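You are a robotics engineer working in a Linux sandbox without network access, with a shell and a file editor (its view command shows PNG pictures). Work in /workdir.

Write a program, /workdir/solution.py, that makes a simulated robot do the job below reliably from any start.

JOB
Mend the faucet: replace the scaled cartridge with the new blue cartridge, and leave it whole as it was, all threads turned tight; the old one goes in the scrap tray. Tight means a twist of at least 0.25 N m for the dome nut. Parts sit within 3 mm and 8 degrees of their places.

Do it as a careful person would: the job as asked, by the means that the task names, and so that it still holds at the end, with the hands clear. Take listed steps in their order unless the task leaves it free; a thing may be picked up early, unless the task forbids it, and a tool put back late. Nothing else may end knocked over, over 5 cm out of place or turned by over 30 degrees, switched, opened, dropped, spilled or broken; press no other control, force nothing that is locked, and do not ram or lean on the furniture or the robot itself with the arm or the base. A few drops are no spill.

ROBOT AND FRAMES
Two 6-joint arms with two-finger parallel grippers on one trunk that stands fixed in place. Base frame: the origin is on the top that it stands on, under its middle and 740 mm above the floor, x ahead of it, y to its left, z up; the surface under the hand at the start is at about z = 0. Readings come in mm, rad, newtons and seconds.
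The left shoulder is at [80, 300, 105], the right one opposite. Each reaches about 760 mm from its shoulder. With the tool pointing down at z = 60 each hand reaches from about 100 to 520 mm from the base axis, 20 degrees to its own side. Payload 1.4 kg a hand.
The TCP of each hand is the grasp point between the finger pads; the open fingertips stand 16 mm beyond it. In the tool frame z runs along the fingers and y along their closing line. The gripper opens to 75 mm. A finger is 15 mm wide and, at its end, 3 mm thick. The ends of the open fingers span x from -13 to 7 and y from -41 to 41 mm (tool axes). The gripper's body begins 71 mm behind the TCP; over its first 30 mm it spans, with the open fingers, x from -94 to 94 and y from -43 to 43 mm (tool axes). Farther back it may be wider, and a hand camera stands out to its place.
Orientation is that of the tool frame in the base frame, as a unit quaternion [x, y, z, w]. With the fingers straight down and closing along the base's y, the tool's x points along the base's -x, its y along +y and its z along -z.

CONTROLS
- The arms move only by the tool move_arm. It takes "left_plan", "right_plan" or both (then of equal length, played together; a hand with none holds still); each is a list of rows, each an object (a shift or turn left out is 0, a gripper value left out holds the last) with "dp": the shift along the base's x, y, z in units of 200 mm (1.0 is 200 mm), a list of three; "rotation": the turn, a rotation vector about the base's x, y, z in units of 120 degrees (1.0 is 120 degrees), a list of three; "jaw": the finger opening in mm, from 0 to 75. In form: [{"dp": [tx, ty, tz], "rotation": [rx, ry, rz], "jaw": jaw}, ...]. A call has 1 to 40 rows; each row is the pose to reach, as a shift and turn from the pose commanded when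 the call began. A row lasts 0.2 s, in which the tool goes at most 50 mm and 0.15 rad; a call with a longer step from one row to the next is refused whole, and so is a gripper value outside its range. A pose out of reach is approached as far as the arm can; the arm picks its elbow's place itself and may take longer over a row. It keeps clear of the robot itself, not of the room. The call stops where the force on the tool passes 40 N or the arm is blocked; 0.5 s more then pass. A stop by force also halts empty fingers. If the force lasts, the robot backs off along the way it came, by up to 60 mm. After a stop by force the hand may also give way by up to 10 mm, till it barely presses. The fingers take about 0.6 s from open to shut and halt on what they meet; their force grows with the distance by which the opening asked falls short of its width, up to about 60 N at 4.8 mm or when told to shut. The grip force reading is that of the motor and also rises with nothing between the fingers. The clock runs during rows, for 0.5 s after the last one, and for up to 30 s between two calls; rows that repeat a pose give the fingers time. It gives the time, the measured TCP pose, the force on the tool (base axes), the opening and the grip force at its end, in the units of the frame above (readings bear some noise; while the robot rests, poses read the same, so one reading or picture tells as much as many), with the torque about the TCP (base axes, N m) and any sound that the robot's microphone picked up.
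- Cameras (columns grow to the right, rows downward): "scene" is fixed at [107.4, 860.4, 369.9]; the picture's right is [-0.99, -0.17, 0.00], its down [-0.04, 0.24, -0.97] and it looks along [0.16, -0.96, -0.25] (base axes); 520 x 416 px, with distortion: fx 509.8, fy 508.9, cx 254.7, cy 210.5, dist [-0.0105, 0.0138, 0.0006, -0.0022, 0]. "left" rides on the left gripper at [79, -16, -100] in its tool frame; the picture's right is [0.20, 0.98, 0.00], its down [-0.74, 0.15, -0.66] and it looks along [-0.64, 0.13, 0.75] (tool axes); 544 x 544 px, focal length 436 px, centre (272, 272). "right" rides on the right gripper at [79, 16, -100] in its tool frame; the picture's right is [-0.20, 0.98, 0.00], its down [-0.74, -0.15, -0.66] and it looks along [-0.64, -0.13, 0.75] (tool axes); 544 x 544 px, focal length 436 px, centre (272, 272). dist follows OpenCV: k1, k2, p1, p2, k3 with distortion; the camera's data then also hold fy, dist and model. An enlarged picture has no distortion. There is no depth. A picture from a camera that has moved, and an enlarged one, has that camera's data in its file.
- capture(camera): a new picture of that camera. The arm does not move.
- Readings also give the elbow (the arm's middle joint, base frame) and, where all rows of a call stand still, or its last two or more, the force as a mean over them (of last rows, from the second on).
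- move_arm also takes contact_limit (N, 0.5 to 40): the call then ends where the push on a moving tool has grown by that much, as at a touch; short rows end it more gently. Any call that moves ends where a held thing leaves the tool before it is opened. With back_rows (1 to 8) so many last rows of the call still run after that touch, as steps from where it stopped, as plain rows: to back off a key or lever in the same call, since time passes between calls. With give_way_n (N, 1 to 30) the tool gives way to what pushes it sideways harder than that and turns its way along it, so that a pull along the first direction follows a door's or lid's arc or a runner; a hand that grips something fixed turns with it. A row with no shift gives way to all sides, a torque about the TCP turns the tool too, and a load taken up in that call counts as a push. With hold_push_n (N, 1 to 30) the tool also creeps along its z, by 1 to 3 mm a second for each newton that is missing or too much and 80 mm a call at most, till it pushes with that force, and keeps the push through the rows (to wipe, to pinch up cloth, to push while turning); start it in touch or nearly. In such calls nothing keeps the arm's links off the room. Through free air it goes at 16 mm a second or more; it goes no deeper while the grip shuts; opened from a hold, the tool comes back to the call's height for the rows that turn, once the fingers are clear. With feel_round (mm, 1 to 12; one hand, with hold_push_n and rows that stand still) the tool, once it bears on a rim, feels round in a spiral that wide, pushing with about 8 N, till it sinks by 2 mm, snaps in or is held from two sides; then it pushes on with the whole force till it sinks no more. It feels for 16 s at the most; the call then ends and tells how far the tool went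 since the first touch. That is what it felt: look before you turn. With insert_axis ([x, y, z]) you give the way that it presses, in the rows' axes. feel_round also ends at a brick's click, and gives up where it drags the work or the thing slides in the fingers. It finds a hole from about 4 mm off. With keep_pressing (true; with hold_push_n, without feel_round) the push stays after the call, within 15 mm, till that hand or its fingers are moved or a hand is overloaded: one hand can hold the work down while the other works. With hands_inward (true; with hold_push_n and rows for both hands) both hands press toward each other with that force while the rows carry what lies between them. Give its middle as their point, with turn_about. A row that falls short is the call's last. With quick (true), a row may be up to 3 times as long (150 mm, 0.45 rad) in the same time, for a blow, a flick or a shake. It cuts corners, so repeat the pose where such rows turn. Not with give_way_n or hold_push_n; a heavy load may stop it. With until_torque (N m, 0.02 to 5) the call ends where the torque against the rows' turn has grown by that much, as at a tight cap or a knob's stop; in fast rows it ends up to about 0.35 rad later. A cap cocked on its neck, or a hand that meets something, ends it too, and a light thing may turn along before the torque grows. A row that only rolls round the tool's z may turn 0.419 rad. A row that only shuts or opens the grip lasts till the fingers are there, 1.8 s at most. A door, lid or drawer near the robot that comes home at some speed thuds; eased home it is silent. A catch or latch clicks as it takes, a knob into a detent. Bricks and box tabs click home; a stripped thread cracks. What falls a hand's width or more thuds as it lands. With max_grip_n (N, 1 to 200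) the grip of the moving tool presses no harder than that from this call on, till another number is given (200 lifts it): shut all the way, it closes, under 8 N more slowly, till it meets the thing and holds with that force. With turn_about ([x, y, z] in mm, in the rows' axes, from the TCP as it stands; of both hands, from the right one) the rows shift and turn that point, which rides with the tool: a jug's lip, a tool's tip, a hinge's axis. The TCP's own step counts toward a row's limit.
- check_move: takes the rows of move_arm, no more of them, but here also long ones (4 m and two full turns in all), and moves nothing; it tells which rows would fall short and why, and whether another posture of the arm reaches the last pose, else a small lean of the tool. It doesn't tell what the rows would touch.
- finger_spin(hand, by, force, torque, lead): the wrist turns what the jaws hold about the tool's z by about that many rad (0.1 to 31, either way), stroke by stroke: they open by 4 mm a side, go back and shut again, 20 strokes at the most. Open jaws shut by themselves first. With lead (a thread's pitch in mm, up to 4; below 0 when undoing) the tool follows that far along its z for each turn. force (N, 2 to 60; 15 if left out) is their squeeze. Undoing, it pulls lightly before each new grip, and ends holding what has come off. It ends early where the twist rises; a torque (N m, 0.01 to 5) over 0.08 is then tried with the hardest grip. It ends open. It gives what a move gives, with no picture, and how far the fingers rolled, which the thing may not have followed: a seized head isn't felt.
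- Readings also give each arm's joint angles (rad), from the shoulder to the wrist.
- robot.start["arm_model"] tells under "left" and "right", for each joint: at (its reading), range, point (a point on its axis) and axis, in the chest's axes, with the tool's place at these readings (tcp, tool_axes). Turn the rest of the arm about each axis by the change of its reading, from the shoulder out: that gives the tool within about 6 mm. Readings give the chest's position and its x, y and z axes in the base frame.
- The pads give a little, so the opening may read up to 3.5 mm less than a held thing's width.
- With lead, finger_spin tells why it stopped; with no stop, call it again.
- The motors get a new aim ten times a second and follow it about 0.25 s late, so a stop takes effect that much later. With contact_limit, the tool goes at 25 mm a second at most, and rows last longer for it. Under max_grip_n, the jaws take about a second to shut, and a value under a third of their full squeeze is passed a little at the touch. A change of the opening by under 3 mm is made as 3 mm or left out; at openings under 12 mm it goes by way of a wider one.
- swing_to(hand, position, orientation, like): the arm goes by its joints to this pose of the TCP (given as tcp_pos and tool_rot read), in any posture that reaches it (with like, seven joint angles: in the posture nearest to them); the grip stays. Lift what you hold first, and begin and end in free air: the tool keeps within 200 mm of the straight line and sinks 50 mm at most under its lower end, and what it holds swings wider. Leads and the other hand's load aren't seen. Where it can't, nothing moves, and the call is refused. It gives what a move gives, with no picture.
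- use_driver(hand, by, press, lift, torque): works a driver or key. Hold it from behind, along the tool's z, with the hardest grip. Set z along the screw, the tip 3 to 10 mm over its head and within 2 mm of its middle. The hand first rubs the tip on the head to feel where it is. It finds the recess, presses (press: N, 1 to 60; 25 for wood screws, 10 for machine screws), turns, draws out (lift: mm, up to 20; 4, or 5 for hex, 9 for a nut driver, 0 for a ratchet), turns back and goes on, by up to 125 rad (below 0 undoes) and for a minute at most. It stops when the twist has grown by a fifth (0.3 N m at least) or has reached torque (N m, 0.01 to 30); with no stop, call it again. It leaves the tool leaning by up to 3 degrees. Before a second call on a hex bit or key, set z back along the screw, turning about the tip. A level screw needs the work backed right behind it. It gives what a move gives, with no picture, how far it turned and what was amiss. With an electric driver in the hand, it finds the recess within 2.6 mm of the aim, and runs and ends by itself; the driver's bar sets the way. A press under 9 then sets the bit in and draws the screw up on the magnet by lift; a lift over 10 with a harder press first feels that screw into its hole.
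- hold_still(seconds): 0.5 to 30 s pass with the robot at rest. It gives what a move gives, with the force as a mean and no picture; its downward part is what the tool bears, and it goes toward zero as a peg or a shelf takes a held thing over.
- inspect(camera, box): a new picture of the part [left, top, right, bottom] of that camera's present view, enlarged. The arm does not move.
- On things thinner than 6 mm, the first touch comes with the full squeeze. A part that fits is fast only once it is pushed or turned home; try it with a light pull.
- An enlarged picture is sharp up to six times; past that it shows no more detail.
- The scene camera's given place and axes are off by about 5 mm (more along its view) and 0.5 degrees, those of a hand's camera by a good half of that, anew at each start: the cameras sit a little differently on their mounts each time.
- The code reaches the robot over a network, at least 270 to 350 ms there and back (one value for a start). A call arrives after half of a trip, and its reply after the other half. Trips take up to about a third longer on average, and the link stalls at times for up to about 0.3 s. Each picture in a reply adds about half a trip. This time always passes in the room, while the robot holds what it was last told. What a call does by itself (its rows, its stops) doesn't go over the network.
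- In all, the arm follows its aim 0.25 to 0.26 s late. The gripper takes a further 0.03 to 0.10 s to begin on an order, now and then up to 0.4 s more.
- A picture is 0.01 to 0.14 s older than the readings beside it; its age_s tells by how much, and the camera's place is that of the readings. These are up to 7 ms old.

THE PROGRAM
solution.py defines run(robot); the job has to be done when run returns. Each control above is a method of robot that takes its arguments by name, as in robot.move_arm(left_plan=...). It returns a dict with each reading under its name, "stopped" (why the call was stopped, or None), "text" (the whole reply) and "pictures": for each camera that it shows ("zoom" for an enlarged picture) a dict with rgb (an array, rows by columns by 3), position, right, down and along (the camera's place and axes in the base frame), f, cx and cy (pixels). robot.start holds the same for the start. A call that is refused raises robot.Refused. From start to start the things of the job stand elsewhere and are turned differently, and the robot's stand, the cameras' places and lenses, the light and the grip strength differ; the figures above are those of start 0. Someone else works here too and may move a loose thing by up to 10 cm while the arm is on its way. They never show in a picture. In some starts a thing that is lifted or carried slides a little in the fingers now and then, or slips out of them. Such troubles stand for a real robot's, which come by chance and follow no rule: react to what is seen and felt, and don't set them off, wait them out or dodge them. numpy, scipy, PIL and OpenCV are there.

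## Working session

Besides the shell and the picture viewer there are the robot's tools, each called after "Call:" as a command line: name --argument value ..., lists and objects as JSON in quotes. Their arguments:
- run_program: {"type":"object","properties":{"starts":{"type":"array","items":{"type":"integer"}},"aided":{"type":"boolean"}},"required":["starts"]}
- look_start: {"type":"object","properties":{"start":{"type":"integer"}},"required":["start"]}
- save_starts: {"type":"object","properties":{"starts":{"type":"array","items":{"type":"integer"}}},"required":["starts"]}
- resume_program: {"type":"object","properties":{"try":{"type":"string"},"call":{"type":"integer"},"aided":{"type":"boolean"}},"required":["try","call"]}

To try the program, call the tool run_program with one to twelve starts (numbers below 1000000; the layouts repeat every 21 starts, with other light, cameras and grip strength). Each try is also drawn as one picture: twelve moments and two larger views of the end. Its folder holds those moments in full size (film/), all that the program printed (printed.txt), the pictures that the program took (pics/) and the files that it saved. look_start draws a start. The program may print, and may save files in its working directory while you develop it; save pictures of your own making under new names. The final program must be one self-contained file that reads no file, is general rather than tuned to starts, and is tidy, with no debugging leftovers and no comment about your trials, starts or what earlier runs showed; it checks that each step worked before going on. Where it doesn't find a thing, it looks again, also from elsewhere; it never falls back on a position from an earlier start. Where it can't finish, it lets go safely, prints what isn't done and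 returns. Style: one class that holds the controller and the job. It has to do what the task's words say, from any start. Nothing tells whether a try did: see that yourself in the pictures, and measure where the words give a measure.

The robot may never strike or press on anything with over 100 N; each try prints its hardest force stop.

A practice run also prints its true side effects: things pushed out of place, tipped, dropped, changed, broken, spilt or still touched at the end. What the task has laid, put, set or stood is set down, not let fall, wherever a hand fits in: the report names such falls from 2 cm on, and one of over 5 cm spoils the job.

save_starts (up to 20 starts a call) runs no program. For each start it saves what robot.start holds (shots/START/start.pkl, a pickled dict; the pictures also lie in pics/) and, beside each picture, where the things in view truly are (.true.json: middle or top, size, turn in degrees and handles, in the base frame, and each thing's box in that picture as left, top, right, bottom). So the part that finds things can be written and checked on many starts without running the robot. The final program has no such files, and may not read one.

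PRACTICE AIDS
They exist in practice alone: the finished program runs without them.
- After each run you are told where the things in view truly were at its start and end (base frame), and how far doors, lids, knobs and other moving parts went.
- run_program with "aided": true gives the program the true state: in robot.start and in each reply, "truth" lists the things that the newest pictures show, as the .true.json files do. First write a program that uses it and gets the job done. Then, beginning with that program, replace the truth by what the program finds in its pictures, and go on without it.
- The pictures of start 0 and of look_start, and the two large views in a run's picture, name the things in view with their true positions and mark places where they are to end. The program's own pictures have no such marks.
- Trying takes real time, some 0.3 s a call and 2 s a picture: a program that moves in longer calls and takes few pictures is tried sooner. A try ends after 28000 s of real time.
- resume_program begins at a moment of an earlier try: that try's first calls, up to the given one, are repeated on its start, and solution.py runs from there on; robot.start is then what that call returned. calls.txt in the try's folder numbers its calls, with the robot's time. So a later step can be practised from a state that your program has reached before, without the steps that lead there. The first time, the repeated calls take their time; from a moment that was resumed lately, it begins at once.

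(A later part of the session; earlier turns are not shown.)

```bash
cd /workdir; cat src/b_vis.py
```

```text
# ---------------------------------------------------------------- pictures

MOUNT = {'left': twist(np.array([78.8, -16.3, -100.1, -0.5991, -0.4883, 1.304])),
         'right': twist(np.array([78.8, 16.3, -100.1, -0.5152, -0.6332, 1.6901]))}
FINGER = np.array([[6.7, 25.4, -55.0], [6.3, 7.6, -11.5], [6.2, 2.7, 16.4], [4.5, 0.6, 17.2],
                   [-6.7, -0.4, 14.4], [-50.0, 2.2, -34.3]])
REACHES = (12, 8, 5, 3, 2.5, 2.5)
SWAY = np.array([-16, -8, 0, 8, 16])
FINGER_EDGES = [(0.45, 0.92, 8), (0.15, 0.85, 7), (0.4, 0.6, 2), (0.35, 0.65, 3), (0.15, 0.9, 10)]


def make_view(picture):
    logs = np.log(picture['rgb'].astype(np.float32) + 4)
    tone = logs[..., 2] - logs[..., 0]
    table = tone[(tone > 0.2) & (tone < 0.75)]
    return SimpleNamespace(rgb=picture['rgb'], f=picture['f'], centre=np.array([picture['cx'], picture['cy']]) - 0.5,
                           tone=cv2.GaussianBlur(tone - (np.median(table) if table.size else 0.4), (0, 0), 0.7))


def project(view, X):
    return view.f * X[..., :2] / np.maximum(X[..., 2:], 1e-3) + view.centre


def rays(view, u):
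    return np.c_[(u - view.centre) / view.f, np.ones(len(u))]


def on_plane(view, u, z):
    """Where the rays through these pixels meet the level z."""
    d = rays(view, np.atleast_2d(u)) @ view.camera[:3, :3].T
    return view.camera[:3, 3] + d * (z - view.camera[2, 3]) / np.minimum(d[:, 2:], -1e-3)


def lookup(view, image, u):
    """The image's values at these pixels, and which of them show the room rather than the hand."""
    inside = (u > 3).all(-1) & (u < np.array(image.shape[1::-1]) - 4).all(-1)
    i = np.where(inside[..., None], u, 0).round().astype(int)
    return image[i[..., 1], i[..., 0]], inside & view.free[i[..., 1], i[..., 0]]


def past_fingers(view, mount, jaw):
    """Mask of the pixels that the gripper does not cover."""
    tip = np.vstack([FINGER[1:], [6.5, 0, -12]])
    root = np.vstack([FINGER[:2], [6.5, 0, -12], [-80, 2, -68], [7, 1, -72], [7, 27, -72]])
    hulls = [X * (1, side, 1) + (0, side * jaw / 2, 0) for side in (-1, 1) for X in (tip, root)]
    hulls.append([(x, y, z) for x in (-80, 9) for y in (-70, 70) for z in (-66, -100)])
    mask = np.zeros(view.tone.shape, np.uint8)
    for X in hulls:
        cv2.fillConvexPoly(mask, cv2.convexHull(project(view, apply(inv(mount), X)).round().astype(np.int32)), 1)
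    return cv2.dilate(mask, np.ones((11, 11), np.uint8)) == 0


def render(view, scene, u):
    """Depth and tone at these pixels of a scene: a list of poses in the camera's frame with their solids."""
    d = rays(view, u)
    depth, tone = np.full(len(d), np.inf), np.zeros(len(d))
    for T, solids in scene:
        z, t = cast(solids, inv(T)[:3, 3], d @ T[:3, :3])
        tone, depth = np.where(z < depth, t, tone), np.minimum(z, depth)
    return depth, tone


def across(view, T, X, ways):
    """Pixels of edge points and the unit normals of the edges there."""
    u = project(view, apply(T, X))
    t = project(view, apply(T, X + 0.1 * ways)) - u
    return u, t[:, ::-1] * (1, -1) / (np.linalg.norm(t, axis=1)[:, None] + 1e-9)


def visible_edges(view, solids, T, others):
    """Model points that should show as a step in tone, with the step's direction and size."""
    X, ways, rounded = outline(solids, inv(T)[:3, 3], 2.5 if len(solids) > len(BODY) - 1 else 1.5)
    u, normal = across(view, T, X, ways)
    z = apply(T, X)[:, 2]
    keep = (z > 20) & lookup(view, view.tone, u)[1]
    u, normal, z, rounded = u[keep], normal[keep], z[keep], rounded[keep]
    probes = np.vstack([u + k * normal for k in (-3, -0.7, 0, 0.7, 3)])
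    depth, tone = (x.reshape(5, -1) for x in render(view, [(T, solids)] + others, probes))
    step = tone[3] - tone[1]
    keep = (depth[2] > z - 0.3) & (np.abs(step) > 0.2) & ((tone[4] - tone[0]) * step > 0.5 * step ** 2)
    return rounded[keep], normal[keep], step[keep]


def find_steps(image, u, normal, step, reach):
    """The nearest clear step of the right sign along each normal, and whether there is one."""
    s = np.arange(-reach - 1.5, reach + 1.6, 0.5)
    P = (u[:, None, None] + s[:, None, None] * normal[:, None, None]
         + np.array([-1.2, 0, 1.2])[:, None] * (normal[:, ::-1] * (1, -1))[:, None, None])
    profile = map_coordinates(image, [P[..., 1], P[..., 0]], order=1, mode='nearest').mean(2)
    slope = (profile[:, 4:] - profile[:, :-4]) / step[:, None]
    mid, s = slope[:, 1:-1], s[3:-3]
    score = np.where((mid >= slope[:, :-2]) & (mid >= slope[:, 2:]), np.minimum(mid, 0.45), 0)
    i, k = np.arange(len(u)), (score * (1 - 0.5 * (s / reach) ** 2)).argmax(1)
    a, b, c = slope[i, k], slope[i, k + 1], slope[i, k + 2]
    offset = s[k] + np.clip(0.25 * (a - c) / np.minimum(a - 2 * b + c, -1e-9), -0.5, 0.5)
    return u + offset[:, None] * normal, score[i, k] > 0.16


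def align(view, image, edges, T, spread, reaches, prior=None, about=np.eye(4)):
    """Refine the pose T of a model in the camera's frame so that its edges meet those of the image.

    edges(T) lists the model's edges; spread is how far the pose may lie from the prior, along and round
    the axes of the frame about, which is given in the model.
    """
    prior = T if prior is None else prior
    R, p = about[:3, :3].T, about[:3, 3]
    A = np.block([[R, R @ np.cross(np.eye(3), p).T], [0 * R, R]]) / np.asarray(spread, float)[:, None]
    stiffness = A.T @ A
    for reach in reaches:
        X, normal, step = edges(T)
        if len(X) < 8:
            return SimpleNamespace(pose=T, count=0, share=0.0)
        seen, found = find_steps(image, project(view, apply(T, X)), normal, step, reach)
        for i in range(4):
            Y = apply(T, X)
            miss = ((seen - project(view, Y)) * normal).sum(1)
            G = np.c_[normal, -(normal * Y[:, :2]).sum(1) / Y[:, 2]] * (view.f / Y[:, 2:]) @ T[:3, :3]
            J = np.c_[G, np.cross(X, G)]
            weight = found / (1 + (miss / max(0.7, reach / 2 ** i)) ** 2) ** 2 / 1.5 ** 2
            H = J.T @ (weight[:, None] * J)
            T = T @ twist(np.linalg.solve(H + stiffness, J.T @ (weight * miss) - stiffness @ untwist(inv(prior) @ T)))
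    good = found & (np.abs(miss) < 1.2)
    return SimpleNamespace(pose=T, information=H, count=int(good.sum()), share=good.mean(), points=X, good=good)


def fit(view, solids, T, spread, others=(), reaches=REACHES, about=np.eye(4)):
    """Fit a thing near the pose T in the room; others are things that may hide it or stand behind it."""
    seen = inv(view.camera)
    others = [(seen @ P, S) for P, S in others]
    result = align(view, view.tone, lambda P: visible_edges(view, solids, P, others), seen @ T, spread, reaches,
                   about=about)
    result.pose = view.camera @ result.pose
    return result


def mismatch(view, solids, T, others=()):
    """How badly the tones in and around a thing at T disagree with the picture, from 0 to 1."""
    seen = inv(view.camera)
    corners = np.vstack([s.centre + s.half * (x, y, z) for s in solids for x in (-1.2, 1.2) for y in (-1.2, 1.2)
                         for z in (-1, 1)])
    u = project(view, apply(seen @ T, corners))
    u = np.stack(np.meshgrid(*np.linspace(u.min(0), u.max(0), 36).T), -1).reshape(-1, 2)
    tone, free = lookup(view, view.tone, u)
    if free.mean() < 0.4:
        return 1.0
    model = render(view, [(seen @ P, S) for P, S in [(T, solids), *others]], u[free])[1]
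    return np.mean(np.minimum(((tone[free] - model) / 0.7) ** 2, 1))


def blobs(view, mask):
    """Pixel lists of the mask's patches, largest first."""
    count, labels, stats, _ = cv2.connectedComponentsWithStats((mask & view.free).astype(np.uint8))
    order = 1 + np.argsort(-stats[1:count, cv2.CC_STAT_AREA])
    return [np.argwhere(labels == i)[:, ::-1] for i in order[:40] if stats[i, cv2.CC_STAT_AREA] > 3]


def true_size(view, patch, z):
    """Middle of a patch of pixels that lies at the level z, and its area across the line of sight."""
    middle = on_plane(view, patch.mean(0), z)[0]
    return middle, len(patch) * (apply(inv(view.camera), middle)[2] / view.f) ** 2


def guess_by_dots(view, z):
    """Possible poses of a level lever whose foot is at the level z, from its red and its blue dot."""
    turns = np.arange(0, 360, 10)
    ring = 6.2 * np.c_[np.cos(np.radians(turns)), np.sin(np.radians(turns)), 0 * turns]
    for patch in blobs(view, view.tone < -1.0):
        red, area = true_size(view, patch, z + 26.5)
        tone = lookup(view, view.tone, project(view, apply(inv(view.camera), red + ring)))[0]
        if 3 < area < 45 and tone.max() > 0.1:
            for yaw in turns[np.convolve(np.r_[tone[-2:], tone, tone[:2]], np.ones(5), 'valid').argmax()] + SWAY:
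                yield pose(red) @ spin('z', yaw + 90) @ pose((4.1, -3.1, -26.5))


def guess_by_ring(view, z):
    """Possible poses of the nut with its foot at the level z, from the bright ring of its top."""
    steps = np.arange(-360, 360, 2.0)
    X = on_plane(view, view.centre * (1, 0.6), z + 25) + np.stack(np.meshgrid(steps, steps, [0]), -1)[:, :, 0]
    tone, free = lookup(view, view.tone, project(view, apply(inv(view.camera), X)))
    metal = np.where(free, np.clip(tone / GREY, 0, 1), 0.3).astype(np.float32)
    r = np.hypot(*np.mgrid[-32:33:2, -32:33:2])
    bands = [(1, (r > 15) & (r < 21)), (-1, (r > 26) & (r < 32)), (-0.5, r < 10)]
    score = cv2.filter2D(metal, -1, sum(weight * band / band.sum() for weight, band in bands))
    peaks = np.argwhere((score > 0.25) & (score == cv2.dilate(score, np.ones((15, 15)))))
    for i, k in sorted(peaks, key=lambda p: -score[tuple(p)])[:4]:
        yield pose(X[i, k] - (0, 0, 25))


def guess_by_patch(view, mask, z, areas, turns):
    """Possible poses of an upright thing whose coloured part has its middle at the level z."""
    for patch in blobs(view, mask)[:4]:
        middle, area = true_size(view, patch, z)
        if areas[0] < area < areas[1]:
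            yield from (pose(middle * (1, 1, 0)) @ spin('z', yaw) for yaw in turns)


def fit_mount(picture, hand, jaw):
    """The camera's true place on the gripper, from the outlines of the open fingers."""
    view, blue = make_view(picture), picture['rgb'][..., 2].astype(np.float32)
    image = cv2.GaussianBlur(blue / np.median(blue[:200]), (0, 0), 0.7)
    X, ways = [], []
    for side in (-1, 1):
        corner = FINGER * (1, side, 1) + (0, side * jaw / 2, 0)
        for a, b, marks in zip(corner, corner[1:], FINGER_EDGES):
            X += [a + t * (b - a) for t in np.linspace(*marks)]
            ways += [side * (a - b) / 10] * marks[2]
    X, ways, nominal = np.array(X), np.array(ways), inv(MOUNT[hand])
    fits = [align(view, image, lambda T: (X, across(view, T, X, ways)[1], np.full(len(X), 0.6)),
                  pose((x, y, 0)) @ nominal, [4.5] * 3 + [0.0075] * 3, (16, 10, 6, 4, 2.5, 2.5), nominal)
            for x, y in ((0, 0), (5, 0), (-5, 0), (0, 5), (0, -5))]
    return inv(max(fits, key=lambda f: f.count).pose)
```

```bash
cd /workdir; cat src/c_core.py
```

```text
# ---------------------------------------------------------------- the robot

JOINTS = [0, 1, 3, 4, 5, 6]
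DRAG = np.array([7, 13, 16, 14, 15, 15]) / 1000        # rad that friction keeps a joint behind its aim
GIVE = np.array([12, 12, 12, 30, 50, 50]) / 1e6        # rad that a joint yields to 1 N mm
# Expected size of what a calibration finds: joint offsets, the base's and the camera's pose, backlash.
DOUBT = np.r_[0.03, 0.04, 0.04, 0.08, 0.04, 0.04, 15, 15, 8, 0.012, 0.012, 0.01, [0.7] * 3, [0.004] * 3, [0.002] * 6]
# Balls (x, y, z, radius) that cover one shut finger, and the rest of the hand.
FINGER_BALLS = np.array([[0, 2, 11, 5], [-3, 4, -2, 8], [-20, 3, -5, 5], [-35, 3, -20, 5], [-50, 3, -36, 6],
                         [0, 10, -25, 10], [0, 15, -50, 14], [-40, 10, -55, 20]], float)
HAND_BALLS = np.array([[x, y, -85, 24] for x in (-70, -40, -5) for y in (-55, 0, 55)]
                      + [[35, 0, -110, 14], [79, 0, -105, 26], [-44, 0, -130, 42], [-44, 0, -175, 45]], float)
NUT_GRIP = pointing((0, 0, 22)) @ pose((2, 0, 0))
STROKE = 92                                            # degrees that the wrist rolls to each side of its middle
TIGHT = 0.75                                           # N m on the nut, the wrist's own friction included
# Where to try a part that misses its seat: along the camera's line of sight, where it judges worst, and across it.
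PECKS = sorted(((1.7 * (i + k % 2 / 2), 1.5 * k) for i in range(-3, 4) for k in range(-2, 3)),
               key=lambda p: np.hypot(p[0], 1.6 * p[1]))[:21]
CELL = 10
GRID = np.stack(np.meshgrid(np.arange(-200, 800, CELL), np.arange(-700, 700, CELL), [0], indexing='ij'), -1)[:, :, 0]


class FaucetRepair:
    """The arms' controller and the job."""

    def __init__(self, robot):
        self.robot, self.reply = robot, robot.start
        self.arms = [self.make_arm(hand) for hand in ('left', 'right')]
        self.arm, self.helper = self.arms
        self.faucet, self.anchored, self.heard = None, False, ''
        self.paper = np.zeros(GRID.shape[:2], bool)
        self.clear = np.zeros(GRID.shape[:2], bool)
        self.heap = np.zeros(GRID.shape[:2])
        self.make_parts()

    # ------------------------------------------------------------ kinematics

    def make_arm(self, hand):
        start = self.robot.start
        model, chest = start['arm_model'][hand], np.array(start['chest position'])
        axes = np.array(model['axis'])[JOINTS]
        zero = np.array(model['at'])[JOINTS]
        return SimpleNamespace(
            hand=hand, side=1 if hand == 'left' else -1, zero=zero, aim=zero.copy(),
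            limits=np.array(model['range'])[JOINTS] + (0.04, -0.04),
            points=np.array(model['point'])[JOINTS] + chest, axes=axes / np.linalg.norm(axes, axis=1)[:, None],
            home=pose(model['tcp'] + chest, Rotation.from_matrix(np.array(model['tool_axes']).T).as_matrix()),
            mount=fit_mount(start['pictures'][hand], hand, start[hand + '_grip_width']),
            errors=np.zeros(len(DOUBT)), sights=[], sag=np.zeros(6), way=np.zeros(6), load=None)

    def read(self, arm, name):
        return np.array(self.reply[f'{arm.hand}_{name}'])

    def joints(self, arm):
        return self.read(arm, 'joint angles')[JOINTS]

    def chain(self, arm, q):
        """The tool's pose as the robot reckons it, its Jacobian, and the joints' places."""
        R, shift, points, axes = np.eye(3), np.zeros(3), np.empty((6, 3)), np.empty((6, 3))
        for i in range(6):
            points[i], axes[i] = R @ arm.points[i] + shift, R @ arm.axes[i]
            R = R @ cv2.Rodrigues(arm.axes[i] * (q[i] - arm.zero[i]))[0]
            shift = points[i] - R @ arm.points[i]
        T = pose(shift, R) @ arm.home
        return T, np.vstack([np.cross(axes, T[:3, 3] - points).T, axes.T]), points

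    def stand(self, arm, errors):
        return pose(arm.points[0]) @ twist(errors[6:12]) @ pose(-arm.points[0])

    def true_pose(self, arm, q, way=0, errors=None):
        errors = arm.errors if errors is None else errors
        return self.stand(arm, errors) @ self.chain(arm, q + errors[:6] + errors[18:] * way)[0]

    def tool(self, arm):
        return self.true_pose(arm, self.joints(arm), arm.way)

    def eye(self, arm, errors=None):
        """The camera's pose in the tool's frame."""
        return twist((arm.errors if errors is None else errors)[12:18]) @ arm.mount

    def bearing(self, arm, T):
        return heading(T[:3, 3] - arm.points[0])

    def solve(self, arm, T, q):
        scale = np.array([1, 1, 1, 200, 200, 200])
        for _ in range(25):
            now, J, _ = self.chain(arm, q)
            miss, J = gap(T, now) * scale, J * scale[:, None]
            if np.abs(miss).max() < 0.02:
                return q
            step = np.linalg.solve(J.T @ J + 4 * np.eye(6), J.T @ miss)
            q = q + step / max(1, 2 * np.abs(step).max())
        return None

    def reach(self, arm, T, margin=0.03):
        """Joint readings at which the tool truly is at T, or None where it cannot get."""
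        bearing = self.bearing(arm, T @ pose((-44, 0, -186)))
        roll = wrap(heading(leaned(T, heading(T[:3, 2]), tilt(T) - 180)[:3, 1]) - 90 - bearing)
        if abs(roll) > 135:
            return None
        q = np.array([np.radians(bearing) * arm.axes[0, 2], 0.2, 1.5, 1.2, 1.57, np.radians(roll) * arm.axes[5, 2]])
        q = self.solve(arm, inv(self.stand(arm, arm.errors)) @ T, q)
        if q is None:
            return None
        q = q - arm.errors[:6]
        return q if min((q - arm.limits[:, 0]).min(), (arm.limits[:, 1] - q).min()) >= margin else None

    def reach_leaning(self, arm, T, most=45, margin=0.03):
        """As reach, with the tool leaned outward as far as the wrist's limit demands."""
        for angle in np.arange(0, most + 1, 3):
            q = self.reach(arm, leaned(T, self.bearing(arm, T), angle), margin)
            if q is not None:
                return q
        return None

    # ------------------------------------------------------------ keeping clear

    def scene(self, *without):
        """Poses and shapes of the things that are known and not in a hand."""
        loads = [arm.load for arm in self.arms]
        things = [(p.pose, p.shape) for p in self.parts
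                  if p.pose is not None and not any(p is x for x in (*without, *loads))]
        return things if self.faucet is None else [(self.faucet, BODY)] + things

    def skeleton(self, arm, q):
        """Points along an arm: its foot and upper arm, then its forearm and wrist; and the tool's pose."""
        T, _, (_, shoulder, elbow, wrist, hand, _) = self.chain(arm, q)
        foot = np.linspace(arm.points[0] * (1, 1, 0), shoulder, 3)
        return np.vstack([foot, np.linspace(shoulder, elbow, 9)]), np.vstack([np.linspace(elbow, wrist, 5), hand]), T

    def clearance(self, arm, q, jaw=None, contact=None):
        """How near the arm and its load come to the robot, the table and what stands on it.

        Where the hand is to be in contact with a part, neither that nor the load nor the bare table counts.
        """
        upper, fore, T = self.skeleton(arm, q + arm.errors[:6])
        finger = FINGER_BALLS + (0, (self.read(arm, 'grip_width') if jaw is None else jaw) / 2, 0, 0)
        balls = [finger, finger * (1, -1, 1, 1), HAND_BALLS]
        if arm.load is not None and contact is None:
            balls.append(np.c_[apply(arm.load.held, arm.load.balls[:, :3]), arm.load.balls[:, 3]])
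        balls = np.vstack(balls)
        radii, X = np.r_[balls[:, 3], [42] * len(fore)], np.vstack([apply(T, balls[:, :3]), fore])
        other = self.arms[arm is self.arms[0]]
        *links, hand = self.skeleton(other, self.joints(other))
        body = min((cdist(X, np.vstack([*links, apply(hand, HAND_BALLS[:, :3])])).min(1) - radii).min(),
                   (cdist(X[:len(balls)], upper).min(1) - balls[:, 3]).min())
        X = apply(self.stand(arm, arm.errors), X)
        room = np.min([distance(S, apply(inv(P), X)) for P, S in self.scene(contact) + POLE], axis=0)
        heap = map_coordinates(self.heap, (X[:, :2] - GRID[0, 0, :2]).T / CELL, order=1)
        room = np.minimum(room, np.where(heap > 0, 0.6 * (X[:, 2] - heap), X[:, 2] + (0 if contact is None else 10)))
        return min((room - radii).min(), 3 * (body - 47))

    def aloft(self, arm, q, height, pull_in=0):
        T = self.true_pose(arm, q)
        inward = spin('z', self.bearing(arm, T))[:3, 0] * pull_in
        return self.reach_leaning(arm, pose(-inward) @ up(max(0, height - T[2, 3])) @ T, margin=0)

    def route(self, arm, goal):
        """Joint waypoints to the goal that keep clear, as low and direct as may be."""
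        start = self.joints(arm)
        wanted, best = min(25, self.clearance(arm, start) - 1, self.clearance(arm, goal) - 1), None
        for height, pull_in in ((0, 0), (130, 0), (190, 0), (225, 0), (260, 0), (260, 80), (310, 0)):
            via = [self.aloft(arm, q, height, pull_in) if height else None for q in (start, goal)]
            stops = [q for q in via if q is not None] + [goal]
            room = min(self.clearance(arm, q) for a, b in zip([start] + stops, stops)
                       for q in np.linspace(a, b, int(np.abs(b - a).max() / 0.07) + 2))
            if best is None or room > best[0] + 1:
                best = room, stops
            if room >= wanted:
                break
        if best[0] < min(wanted, 3) - 3:
            raise RuntimeError('there is no free way for the arm')
        return best[1]

    # ------------------------------------------------------------ moving

    def call(self, control, **arguments):
        reply = getattr(self.robot, control)(**arguments)
        if 'left_tcp_pos' in reply:
            self.reply = reply
        return reply

    def send(self, arm, aims, jaw=None, **options):
        """Play joint aims as rows short enough for the robot; tells why it stopped, if it did."""
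        before, fine, last = self.joints(arm), [], arm.aim
        for aim in np.clip(aims, *arm.limits.T):
            step = self.chain(arm, (last + aim) / 2)[1] @ (aim - last)
            count = int(max(np.linalg.norm(step[:3]) / 36, np.linalg.norm(step[3:]) / 0.125)) + 1
            fine += list(np.linspace(last, aim, count + 1)[1:])
            last = aim
        self.heard = ''
        for i in range(0, len(fine), 40):
            origin = self.chain(arm, arm.aim)[0]
            steps = [gap(self.chain(arm, q)[0], origin) for q in fine[i:i + 40]]
            rows = [dict(dp=list(g[:3] / 200), rotation=list(np.degrees(g[3:]) / 120)) for g in steps]
            if jaw is not None:
                rows[0]['jaw'] = float(jaw)
            reply = self.call('move_arm', **{arm.hand + '_plan': rows}, **options)
            self.heard += ' '.join(line for line in reply['text'].splitlines() if line.startswith('heard'))
            arm.aim = self.joints(arm) if reply['stopped'] else fine[i:i + 40][-1]
            if reply['stopped']:
                break
        moved = self.joints(arm) - before
        arm.way = np.where(np.abs(moved) > 0.004, np.sign(moved), arm.way)
        if arm.load is not None and not self.holds(arm, arm.load):
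            part, arm.load = arm.load, None
            part.pose = self.tool(arm) @ part.held
            raise LookupError(f'the {part.name} slipped out of the fingers')
        return reply['stopped']

    def holds(self, arm, part):
        return abs(self.read(arm, 'grip_width') - part.width) < 3.5 and self.read(arm, 'grasp_force') > 5

    def lead(self, arm, q, way, push=0):
        """The aim at which joints that come this way rest at q while the tool pushes down with so many N."""
        weight = 0 if arm.load is None else arm.load.weight
        return q + arm.sag + DRAG * way + GIVE * self.chain(arm, q)[1][2] * (weight - push)

    def steer(self, arm, path, free=True, push=0, **options):
        """Follow a list of joint readings, allowing for friction; in free air, learn how the arm sags."""
        steps = np.diff([self.joints(arm), *path], axis=0)
        ways = np.clip(steps * len(path) / 0.01, -1, 1)
        aims = [self.lead(arm, q, way, push) for q, way in zip(path, ways)]
        stopped = self.send(arm, aims + aims[-1:], **options)
        if not stopped:
            arm.way = np.where(np.abs(ways[-1]) == 1, ways[-1], arm.way)
            if free:
                arm.sag += 0.4 * np.clip(path[-1] - self.joints(arm), -0.015, 0.015) * (np.abs(ways[-1]) == 1)
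        return stopped

    def follow(self, arm, poses, **options):
        path = [self.reach_leaning(arm, T, 30, -0.01) for T in poses]
        if any(q is None for q in path):
            raise RuntimeError('a pose is out of reach')
        return self.steer(arm, path, **options)

    def line(self, arm, T, step=10, **options):
        start = self.tool(arm)
        g = gap(T, start)
        count = int(max(np.linalg.norm(g[:3]) / step, np.linalg.norm(g[3:]) / 0.1)) + 1
        return self.follow(arm, [between(start, T, (i + 1) / count) for i in range(count)], **options)

    def travel(self, arm, goal, **options):
        for _ in range(2):
            stops = self.route(arm, goal)
            path = [q for a, b in zip([self.joints(arm)] + stops, stops)
                    for q in np.linspace(a, b, int(np.abs(b - a).max() / 0.1) + 2)[1:]]
            stopped = self.steer(arm, path, **options)
            if not stopped:
                return
        raise RuntimeError(f'the arm was stopped on its way: {stopped}')

    def move(self, arm, T, **options):
        goal = self.reach_leaning(arm, T)
        if goal is None:
            raise RuntimeError('a pose is out of reach')
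        self.travel(arm, goal, **options)

    def come_down(self, arm, T):
        """Reach T from a little higher up, always the same way, so that friction and backlash act alike."""
        goal = self.reach_leaning(arm, T, 30, -0.01)
        if goal is None:
            raise RuntimeError('a pose is out of reach')
        down = np.linalg.solve(self.chain(arm, goal)[1], [0, 0, -1, 0, 0, 0])
        run_up = 4 * down + 0.012 * np.where(down < 0, -1, 1)
        self.steer(arm, [goal - run_up], free=False)
        self.steer(arm, [goal - run_up * share for share in (0.6, 0.3, 0)])

    def settle(self, arm, T, tolerance, point=(0, 0, 0)):
        """Come down to T again and again, till friction leaves this point of the tool right over its place."""
        for attempt in range(7):
            miss = apply(T, point) - apply(self.tool(arm), point)
            if np.linalg.norm(miss * (1, 1, 0.35)) < tolerance * (1 + attempt / 8):
                return
            self.come_down(arm, T)

    def grip(self, arm, jaw):
        self.send(arm, [arm.aim] * 2, jaw=jaw)

    def wake(self, arm):
        """Raise an arm from where it starts; after this its commanded pose is known."""
        q = self.reach(arm, pointing(arm.points[0] * (1, 1, 0) + (240, 0, 240), 0, 27))
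        T = self.chain(arm, q)[0]
        self.call('swing_to', hand=arm.hand, position=T[:3, 3].tolist(),
                  orientation=Rotation.from_matrix(T[:3, :3]).as_quat().tolist())
        arm.aim = q
        self.grip(arm, 0)

    def park(self, arm, bearing=65):
        shoulder = pose(arm.points[0] * (1, 1, 0)) @ spin('z', bearing * arm.side)
        self.move(arm, shoulder @ pointing((240, 0, 240), 0, 24))

    # ------------------------------------------------------------ looking and calibrating

    def look(self, arm):
        picture = self.call('capture', camera=arm.hand)['pictures'][arm.hand]
        axes = Rotation.from_matrix(np.array([picture[k] for k in ('right', 'down', 'along')]).T).as_matrix()
        view = make_view(picture)
        view.free = past_fingers(view, arm.mount, self.read(arm, 'grip_width'))
        view.arm, view.way = arm, arm.way.copy()
        view.q = self.solve(arm, pose(picture['position'], axes) @ inv(MOUNT[arm.hand]), self.joints(arm))
        return self.update(view)

    def update(self, view):
        view.camera = self.true_pose(view.arm, view.q, view.way) @ self.eye(view.arm)
        return view

    def viewpoints(self, arm, target, span):
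        """Postures that show the target from so far away, the steepest and handiest first."""
        ray = apply(self.eye(arm), np.array([0, -0.3, 1]) * span / 1.044)
        now, options = self.joints(arm), []
        lowest = 190 if self.faucet is None else 105 if arm.load is None else 150
        for lean in (0, 12, 24, 36):
            for yaw in range(-180, 180, 20):
                T = upright = pointing(target, yaw)
                for _ in range(3):
                    T = leaned(upright, self.bearing(arm, T @ pose((-44, 0, -186))), lean) @ pose(-ray)
                if lowest < T[2, 3] < 165 + 5 * lean and np.linalg.norm(T[:2, 3] - arm.points[0, :2]) > 130:
                    q = self.reach(arm, T)
                    if q is not None and self.clearance(arm, q) > 25:
                        steepness = ((T @ self.eye(arm))[2, 3] - target[2]) / span
                        effort = lean / 40 + abs(q[5] - now[5]) / 6 + abs(q[0] - now[0]) / 3
                        options.append((effort - 6 * steepness, len(options), q))
        return [q for *_, q in sorted(options)]

    def look_at(self, arm, target, span, choice=0):
        """A view of the target from about that far, or None; another choice gives it from another side."""
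        for factor in (1, 0.8, 0.62, 0.48, 1.25):
            options = self.viewpoints(arm, target, span * factor)
            if options:
                self.travel(arm, options[choice * len(options) // 3])
                return self.look(arm)
        return None

    def faucet_shape(self):
        """The faucet's body with the parts that sit on it, in the faucet's frame."""
        return BODY + [s._replace(centre=s.centre + (0, 0, p.seat)) for p in self.parts if p.seated for s in p.shape]

    def in_hand(self, view):
        load = view.arm.load
        return [] if load is None else [(view.camera @ inv(self.eye(view.arm)) @ load.held, load.shape)]

    def sight(self, view, doubt=3, guess=None):
        """Measure the camera's pose against the faucet, and calibrate the arm by it."""
        found = fit(view, self.faucet_shape(), self.faucet if guess is None else guess,
                    [doubt] * 3 + [doubt / 150] * 3, self.in_hand(view), REACHES if doubt > 3 else REACHES[2:])
        if found.count < (60 if doubt > 3 else 40) or found.share < 0.42:
            return False
        if self.faucet is None:
            self.faucet = levelled(found.pose)
        spread = np.linalg.inv(found.information + 1e-6 * np.eye(6))
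        view.arm.sights.append((view.q, view.way, inv(view.camera) @ found.pose, spread))
        self.calibrate(view.arm, view.q)
        self.update(view)
        return True

    def calibrate(self, arm, near):
        """Fit the arm's errors to its sights, those from postures like this one counting most.

        Until one arm is calibrated, the faucet's own place is fitted too.
        """
        weights, slack = [], np.array([40, 40, 0, 0, 0, 0.15]) * (not self.anchored)
        for q, _, _, spread in arm.sights:
            floor = np.array([0.3] * 3 + [0.002] * 3) * (1 + 7 * min(np.abs(q - near).max(), 1))
            weights.append(np.linalg.cholesky(np.linalg.inv(spread + np.diag(floor ** 2))).T)

        def misses(x):
            errors, faucet = x[6:] * DOUBT, self.faucet @ twist(x[:6] * slack)
            eye = self.eye(arm, errors)
            return np.concatenate([x] + [W @ untwist(inv(self.true_pose(arm, q, way, errors) @ eye @ T) @ faucet)
                                         for (q, way, T, _), W in zip(arm.sights, weights)])
        x = least_squares(misses, np.r_[np.zeros(6), arm.errors / DOUBT], max_nfev=5).x
        arm.errors, self.faucet = x[6:] * DOUBT, self.faucet @ twist(x[:6] * slack)
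        for part in self.parts:
            if part.seated:
                part.pose = self.faucet @ up(part.seat)

    def sight_afresh(self, view):
        """As sight, for an arm that is not yet calibrated: the faucet is searched for in the picture."""
        guesses = [T @ up(-self.lever.seat) for T in guess_by_dots(view, self.lever.seat) if self.lever.seated]
        if self.faucet is not None:
            guesses += [pose((x, y, 0)) @ self.faucet for x in range(-36, 37, 12) for y in range(-36, 37, 12)]
        shape = self.faucet_shape()
        guesses.sort(key=lambda T: mismatch(view, shape, T))
        return any(self.sight(view, 15, T) for T in guesses[:3])

    def enlist(self, arm):
        """Clear the other arm away, and calibrate this one if that has not been done."""
        for other in self.arms:
            if other is not arm and other.side * self.bearing(other, self.tool(other)) < 50:
                self.park(other)
        for attempt, roll in enumerate((1.7, -1.7, -0.7, 0.8) * 2):
            if len(arm.sights) >= 5:
                return
            options = self.viewpoints(arm, apply(self.faucet, (-20, 0, 110)), 270 if attempt % 4 < 2 else 235)
            if options:
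                self.travel(arm, min(options, key=lambda q: abs(q[5] - roll)))
                view = self.look(arm)
                if len(arm.sights) < 2 or not self.sight(view, 8):
                    self.sight_afresh(view)
        if len(arm.sights) < 4:
            raise RuntimeError(f'the {arm.hand} camera does not make out the faucet')
```

```bash
cd /workdir; sed -n 1,290p src/d_job.py
```

```text
    # ------------------------------------------------------------ finding the things

    def make_parts(self):
        def part(name, shape, seat=None, seated=False, weight=0, width=0, opening=0, grips=(), balls=()):
            return SimpleNamespace(name=name, shape=shape, seat=seat, seated=seated, weight=weight, width=width,
                                   opening=opening, grips=grips, balls=np.array(balls, float), pose=None, held=None)
        hub = [pointing((-14, 0, 24), yaw, pitch) for yaw in (0, 180) for pitch in (20, 28, 5)]
        blade = [(x, y, 10, 12) for x in (-12, 12) for y in (-12, 12)]
        blade += [(x, y, 22, 8) for x in (-35, -58, -82) for y in (-9, 9)]
        rim = [spin('z', yaw) @ NUT_GRIP for yaw in (0, 45, -45, 90, -90, 135, -135, 180)]
        stem = [spin('z', yaw) @ pointing((-3, 0, 66.5), 0, pitch)
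                for pitch in (18, 26, 34, 4) for yaw in (0, -90, 90, 180)]
        barrel = [(0, 0, 17, 21), (0, 0, 30, 19)]
        self.lever = part('lever', LEVER, 125, True, 2.0, 43.7, 66, hub, blade)
        self.nut = part('dome nut', NUT, 95, True, 1.2, 48.5, 68, rim, [(x, y, 12, 14) for x in (-9, 9) for y in (-9, 9)])
        self.old = part('old cartridge', cartridge_shape(SCALE, SCALE), 78, True, 0.8, 8, 40, stem, barrel)
        self.new = part('new cartridge', cartridge_shape(WHITE, BLUE), 78, False, 0.8, 8, 40, stem, barrel)
        self.tray = part('scrap tray', TRAY)
        self.nut.undone = 0
        self.parts = [self.lever, self.nut, self.old, self.new, self.tray]

    def guesses(self, part, view):
        if part is self.lever:
            return guess_by_dots(view, 0)
        if part is self.nut:
            return guess_by_ring(view, 0)
        if part is self.tray:
            return guess_by_patch(view, view.tone < -1.2, 15, (2500, 25000), range(0, 180, 15))
        mask = view.tone > 0.35 if part is self.new else view.tone < -0.75
        return guess_by_patch(view, mask, 28, (500, 3000), range(0, 360, 15))

    def spot(self, part, view):
        """Find a thing that stands upright on the table in a view; tells whether it is there."""
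        others = self.scene(part) + self.in_hand(view)
        guesses = list(self.guesses(part, view)) + ([] if part.pose is None else [levelled(part.pose)])
        for T in sorted(guesses, key=lambda T: mismatch(view, part.shape, T, others))[:3]:
            found = fit(view, part.shape, T, [12, 12, 2, 0.01, 0.01, 0.3], others)
            if found.count > 40 and found.share > 0.55 and mismatch(view, part.shape, found.pose, others) < 0.2:
                turn = part.pose if part is self.nut else levelled(found.pose)
                part.pose = pose(found.pose[:3, 3], levelled(turn)[:3, :3])
                return True
        return False

    def ground(self, view, z=0):
        """Pixels of the map's cells at this level, and which of them no known thing hides."""
        seen = inv(view.camera)
        X = apply(seen, GRID + (0, 0, z))
        u = project(view, X)
        shown = lookup(view, view.tone, u)[1] & (X[..., 2] > 0) & (np.linalg.norm(X, axis=2) < 700)
        things = [(seen @ T, solids) for T, solids in self.scene() + self.in_hand(view) + POLE]
        shown[shown] = render(view, things, u[shown])[0] > X[shown][:, 2]
        return u, shown

    def chart(self, view):
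        """Note where this view shows bare table, and where the leaflet, which leans back like a heap."""
        u, shown = self.ground(view)
        tone, light = lookup(view, view.tone, u)[0], lookup(view, view.rgb[..., 0], u)[0]
        bare = shown & (np.abs(tone) < 0.17)
        if bare.any():
            self.clear |= bare
            self.paper |= shown & (tone < -0.25) & (light > 1.6 * np.median(light[bare]))
        sheet = cv2.morphologyEx((self.paper & ~self.clear).astype(np.uint8), cv2.MORPH_CLOSE, np.ones((5, 5)))
        sheet = cv2.morphologyEx(sheet, cv2.MORPH_OPEN, np.ones((9, 9)))
        self.heap = np.minimum(1.4 * CELL * cv2.distanceTransform(sheet, cv2.DIST_L2, 5), 270)
        return shown, bare

    def sweep(self, arm, centre, radius, content):
        """Look over the table round a centre, nearest first, until content(view) holds."""
        away = np.linalg.norm(GRID[..., :2] - centre[:2], axis=2)
        in_reach = np.linalg.norm(GRID[..., :2] - arm.points[0, :2], axis=2) < 620
        todo = (away < radius) & (GRID[..., 0] > -60) & in_reach
        for T, solids in POLE + [(self.faucet, BODY)] + [(pose(a.points[0] * (1, 1, 0)), ARM_FOOT) for a in self.arms]:
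            todo &= distance(solids, apply(inv(T), GRID.reshape(-1, 3))).reshape(todo.shape) > 15
        for _ in range(10):
            todo &= self.heap == 0
            worth = cv2.erode(todo.astype(np.uint8), np.ones((3, 3))) > 0
            if not worth.any():
                break
            density = cv2.blur(worth.astype(np.float32), (19, 19))
            target = GRID[np.unravel_index(np.argmax(worth * (density - away / 400 + 2)), todo.shape)]
            todo &= np.linalg.norm(GRID - target, axis=2) > 50
            view = self.look_at(arm, target, 380)
            if view is not None:
                self.chart(view)
                shown = self.ground(view)[1] & self.ground(view, 60)[1]
                todo &= cv2.erode(shown.astype(np.uint8), np.ones((5, 5))) == 0
                if content(view):
                    return True
        return False

    def locate(self, part):
        """Find a thing on the table: where it was last seen, then round about, then with the other arm."""
        last = part.pose[:3, 3] * (1, 1, 0)
        loaded = [arm for arm in self.arms if arm.load is not None]
        far = np.linalg.norm(last - self.arm.points[0]) > 520
        for arm in loaded or ((self.helper, self.arm) if far else (self.arm, self.helper)):
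            self.enlist(arm)
            for choice, span in enumerate((270, 330)):
                view = self.look_at(arm, last + (0, 0, 25), span, choice)
                if view is not None and self.spot(part, view):
                    return
            if self.sweep(arm, last, 260, lambda view: self.spot(part, view)):
                return
        raise RuntimeError(f'the {part.name} is not to be found')

    def survey(self):
        """Find the faucet, calibrate the nearer arm on it, and find the other things and the free table."""
        for arm in self.arms:
            self.wake(arm)
        for arm, x, y in [(arm, x, y) for x, y in ((270, 60), (270, 200), (160, 0), (400, 0)) for arm in self.arms]:
            view = self.look_at(arm, (x, y * arm.side, 100), 300)
            if view is not None and self.sight_afresh(view):
                break
        else:
            raise RuntimeError('the faucet is not to be seen')
        if self.faucet[1, 3] < -20:
            self.arm, self.helper = self.helper, self.arm
        self.enlist(self.arm)
        self.anchored = True
        self.helper.sights.clear()

        def all_found(view):
            return all([part.pose is not None or self.spot(part, view) for part in (self.new, self.tray)])
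        self.sweep(self.arm, self.faucet[:3, 3], 230, lambda view: all_found(view) and False)
        for radius in (400, 600):
            for arm in (self.arm, self.helper):
                if self.new.pose is None or self.tray.pose is None:
                    self.enlist(arm)
                    self.sweep(arm, self.faucet[:3, 3], radius, all_found)
        for part in (self.new, self.tray):
            if part.pose is None:
                raise RuntimeError(f'the {part.name} is not to be found')

    # ------------------------------------------------------------ handling

    def workable(self, arm, part, P, grip, rise=0):
        """Whether the arm can hold the part at P with this grip, and raise it straight by so much."""
        q = self.reach(arm, P @ grip, 0.06)
        return (q is not None and self.reach(arm, up(rise) @ P @ grip, 0.04) is not None
                and self.reach_leaning(arm, P @ grip @ up(-70)) is not None
                and self.clearance(arm, q, part.opening, contact=part) > 6)

    def choose_grip(self, part, P, goals, arms):
        """An arm and a grip that serve both at P and at one of the poses and rises of goals(arm), or None."""
        for arm in arms:
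            for grip in part.grips:
                if (self.workable(arm, part, P, grip, 42 if part.seated else 20)
                        and any(self.workable(arm, part, goal, grip, rise) for goal, rise in goals(arm))):
                    return arm, grip
        return None

    def room_for(self, arm, part, grip, suits=lambda P: True, taker=None):
        """A pose on the bare table, near the faucet and away from the other things, to set the part down at."""
        taker = taker or arm
        room = CELL * cv2.distanceTransform((self.clear & (self.heap == 0)).astype(np.uint8), cv2.DIST_L2, 5)
        for T, solids in self.scene(part) + POLE:
            room = np.minimum(room, distance(solids, apply(inv(T), GRID.reshape(-1, 3) + (0, 0, 5))).reshape(room.shape))
        strain = sum(np.abs(np.linalg.norm(GRID[..., :2] - a.points[0, :2], axis=2) - 280) ** 2 for a in (arm, taker))
        score = np.minimum(room, 125) - 0.25 * np.linalg.norm(GRID - self.faucet[:3, 3], axis=2) - strain / 700
        middle = pose(-part.balls[:, :3].mean(0) * (1, 1, 0))
        extent = 18 + np.linalg.norm(apply(middle, part.balls[:, :3])[:, :2], axis=1).max() + part.balls[0, 3] / 2
        score[room < extent] = -np.inf
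        for _ in range(25):
            cell = np.unravel_index(score.argmax(), score.shape)
            if score[cell] == -np.inf:
                break
            away = np.linalg.norm(GRID - GRID[cell], axis=2)
            score[away < 35] = -np.inf
            handy = pose(GRID[cell]) @ spin('z', self.bearing(taker, pose(GRID[cell])))
            places = [handy @ spin('z', yaw) @ middle for yaw in sorted(range(-150, 181, 30), key=abs)]
            P = next((P for P in places if self.workable(arm, part, P, grip, 25) and suits(P)), None)
            view = None if P is None else self.look_at(arm, GRID[cell], 300)
            if view is not None:
                shown, bare = (x[away < extent] for x in self.chart(view))
                if shown.mean() > (0.7 if arm.load is None else 0.3) and bare.sum() > 0.95 * shown.sum():
                    return P
        raise RuntimeError(f'there is no room to set the {part.name} down')

    def gauge(self, view, doubt=2.5):
        """Measure how the part lies in the fingers, in whose plane it may have slid or turned."""
        part, tool = view.arm.load, view.camera @ inv(self.eye(view.arm))
        found = fit(view, part.shape, tool @ part.held, [doubt, 1, doubt, 0.006, doubt / 100, 0.012], self.scene(),
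                    REACHES[1:], inv(part.held))
        if found.count > 30 and found.share > 0.45:
            part.held = inv(tool) @ found.pose

    def seize(self, arm, part, grip):
        """Shut the fingers, which centres the part between them, and note how it is held."""
        self.grip(arm, 0)
        if not self.holds(arm, part):
            raise LookupError(f'the fingers did not get hold of the {part.name}')
        slid = untwist(inv(self.tool(arm)) @ part.pose @ grip) * (1, 0, 1, 0, 1, 0)
        arm.load, part.held, part.seated = part, twist(slid) @ inv(grip), False

    def carried(self, arm):
        return self.tool(arm) @ arm.load.held

    def carry(self, arm, P, **options):
        """Move the held part along a straight line to the pose P."""
        return self.line(arm, P @ inv(arm.load.held), **options)

    def release(self, arm):
        part, arm.load = arm.load, None
        part.pose = self.faucet @ up(part.seat) if part.seated else self.tool(arm) @ part.held
        self.steer(arm, [self.joints(arm)], free=False)
        self.grip(arm, part.opening)

    def withdraw(self, arm, height=70):
        self.line(arm, up(height) @ self.tool(arm), step=15)

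    def still_there(self, part, arm):
        """Look again at a thing that the hand is close to; tells whether it is about where it was."""
        before = part.pose
        found = self.spot(part, self.look(arm))
        turn = abs(wrap(heading(part.pose[:3, 0]) - heading(before[:3, 0])))
        return found and np.linalg.norm(part.pose[:3, 3] - before[:3, 3]) < 18 and (turn < 20 or part is self.tray)

    def pick_up(self, arm, part, grip):
        """Take a part off the table, watching on the way down that it is still where it was."""
        self.enlist(arm)
        self.move(arm, part.pose @ grip @ up(-85), jaw=part.opening)
        for height in (40, 0):
            if not self.still_there(part, arm):
                raise LookupError(f'the {part.name} is not where it was')
            self.line(arm, part.pose @ grip @ up(-height), step=8)
        self.settle(arm, part.pose @ grip, 1.8)
        self.seize(arm, part, grip)
        self.gauge(self.look(arm), 1.5)
        self.withdraw(arm, 80)

    def fetch(self, part, goals, arms):
        """Pick a part up so that it can go to one of the goals, first standing it elsewhere if need be."""
        for _ in range(3):
            self.locate(part)
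            choice = self.choose_grip(part, part.pose, goals, arms)
            if choice is not None:
                self.pick_up(choice[0], part, choice[1])
                return choice[0]
            choice = self.choose_grip(part, part.pose, lambda arm: [(part.pose, 0)], (self.arm, self.helper))
            if choice is None:
                break
            arm, grip = choice
            self.enlist(arm)
            place = self.room_for(arm, part, grip, lambda P: self.choose_grip(part, P, goals, arms), arms[0])
            self.pick_up(arm, part, grip)
            self.set_down(arm, place)
        raise RuntimeError(f'the {part.name} stands where no hand can take it')

    def set_down(self, arm, P):
        """Stand the held part at P: lower it till the table takes it, and let go."""
        part = arm.load
        self.move(arm, up(80) @ P @ inv(part.held))
        self.gauge(self.look(arm))
        self.carry(arm, up(14) @ P, step=15)
        lag = self.carried(arm)[2, 3] - P[2, 3] - 14
        for depth in (-5, -10, -15, -20):
            self.carry(arm, up(depth) @ P, step=4, free=False)
            if self.carried(arm)[2, 3] - P[2, 3] - depth > np.clip(lag, -1, 2) + 3:
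                break
        self.release(arm)
        part.pose = levelled(part.pose, P[2, 3])
        self.withdraw(arm, 85)

    def take_from_seat(self, arm, part, grip, height):
        """Pull the lever or the cartridge straight up and off the faucet."""
        self.enlist(arm)
        self.move(arm, part.pose @ grip @ up(-55), jaw=part.opening)
        self.sight(self.look(arm))
        self.line(arm, part.pose @ grip, step=8)
        self.sight(self.look(arm))
        self.settle(arm, part.pose @ grip, 1.5)
        self.seize(arm, part, grip)
        for pull in (0, 10, 20):
            self.carry(arm, up(height) @ part.pose, step=4, free=False, push=-pull)
            if self.carried(arm)[2, 3] > part.seat + height - 12:
                return self.withdraw(arm, 22)
        part.seated = True
        self.release(arm)
        raise RuntimeError(f'the {part.name} does not come off')

    def hover(self, arm, P):
        """Bring the held part to P over the faucet, and measure both afresh there."""
        self.carry(arm, P, step=6)
        self.come_down(arm, P @ inv(arm.load.held))
        view = self.look(arm)
        self.gauge(view)
        self.sight(view)

    def enter(self, arm, seat, mouth, depth):
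        """Lower the held part by some depth into a mouth that lies so high over its seat, trying round about.
```

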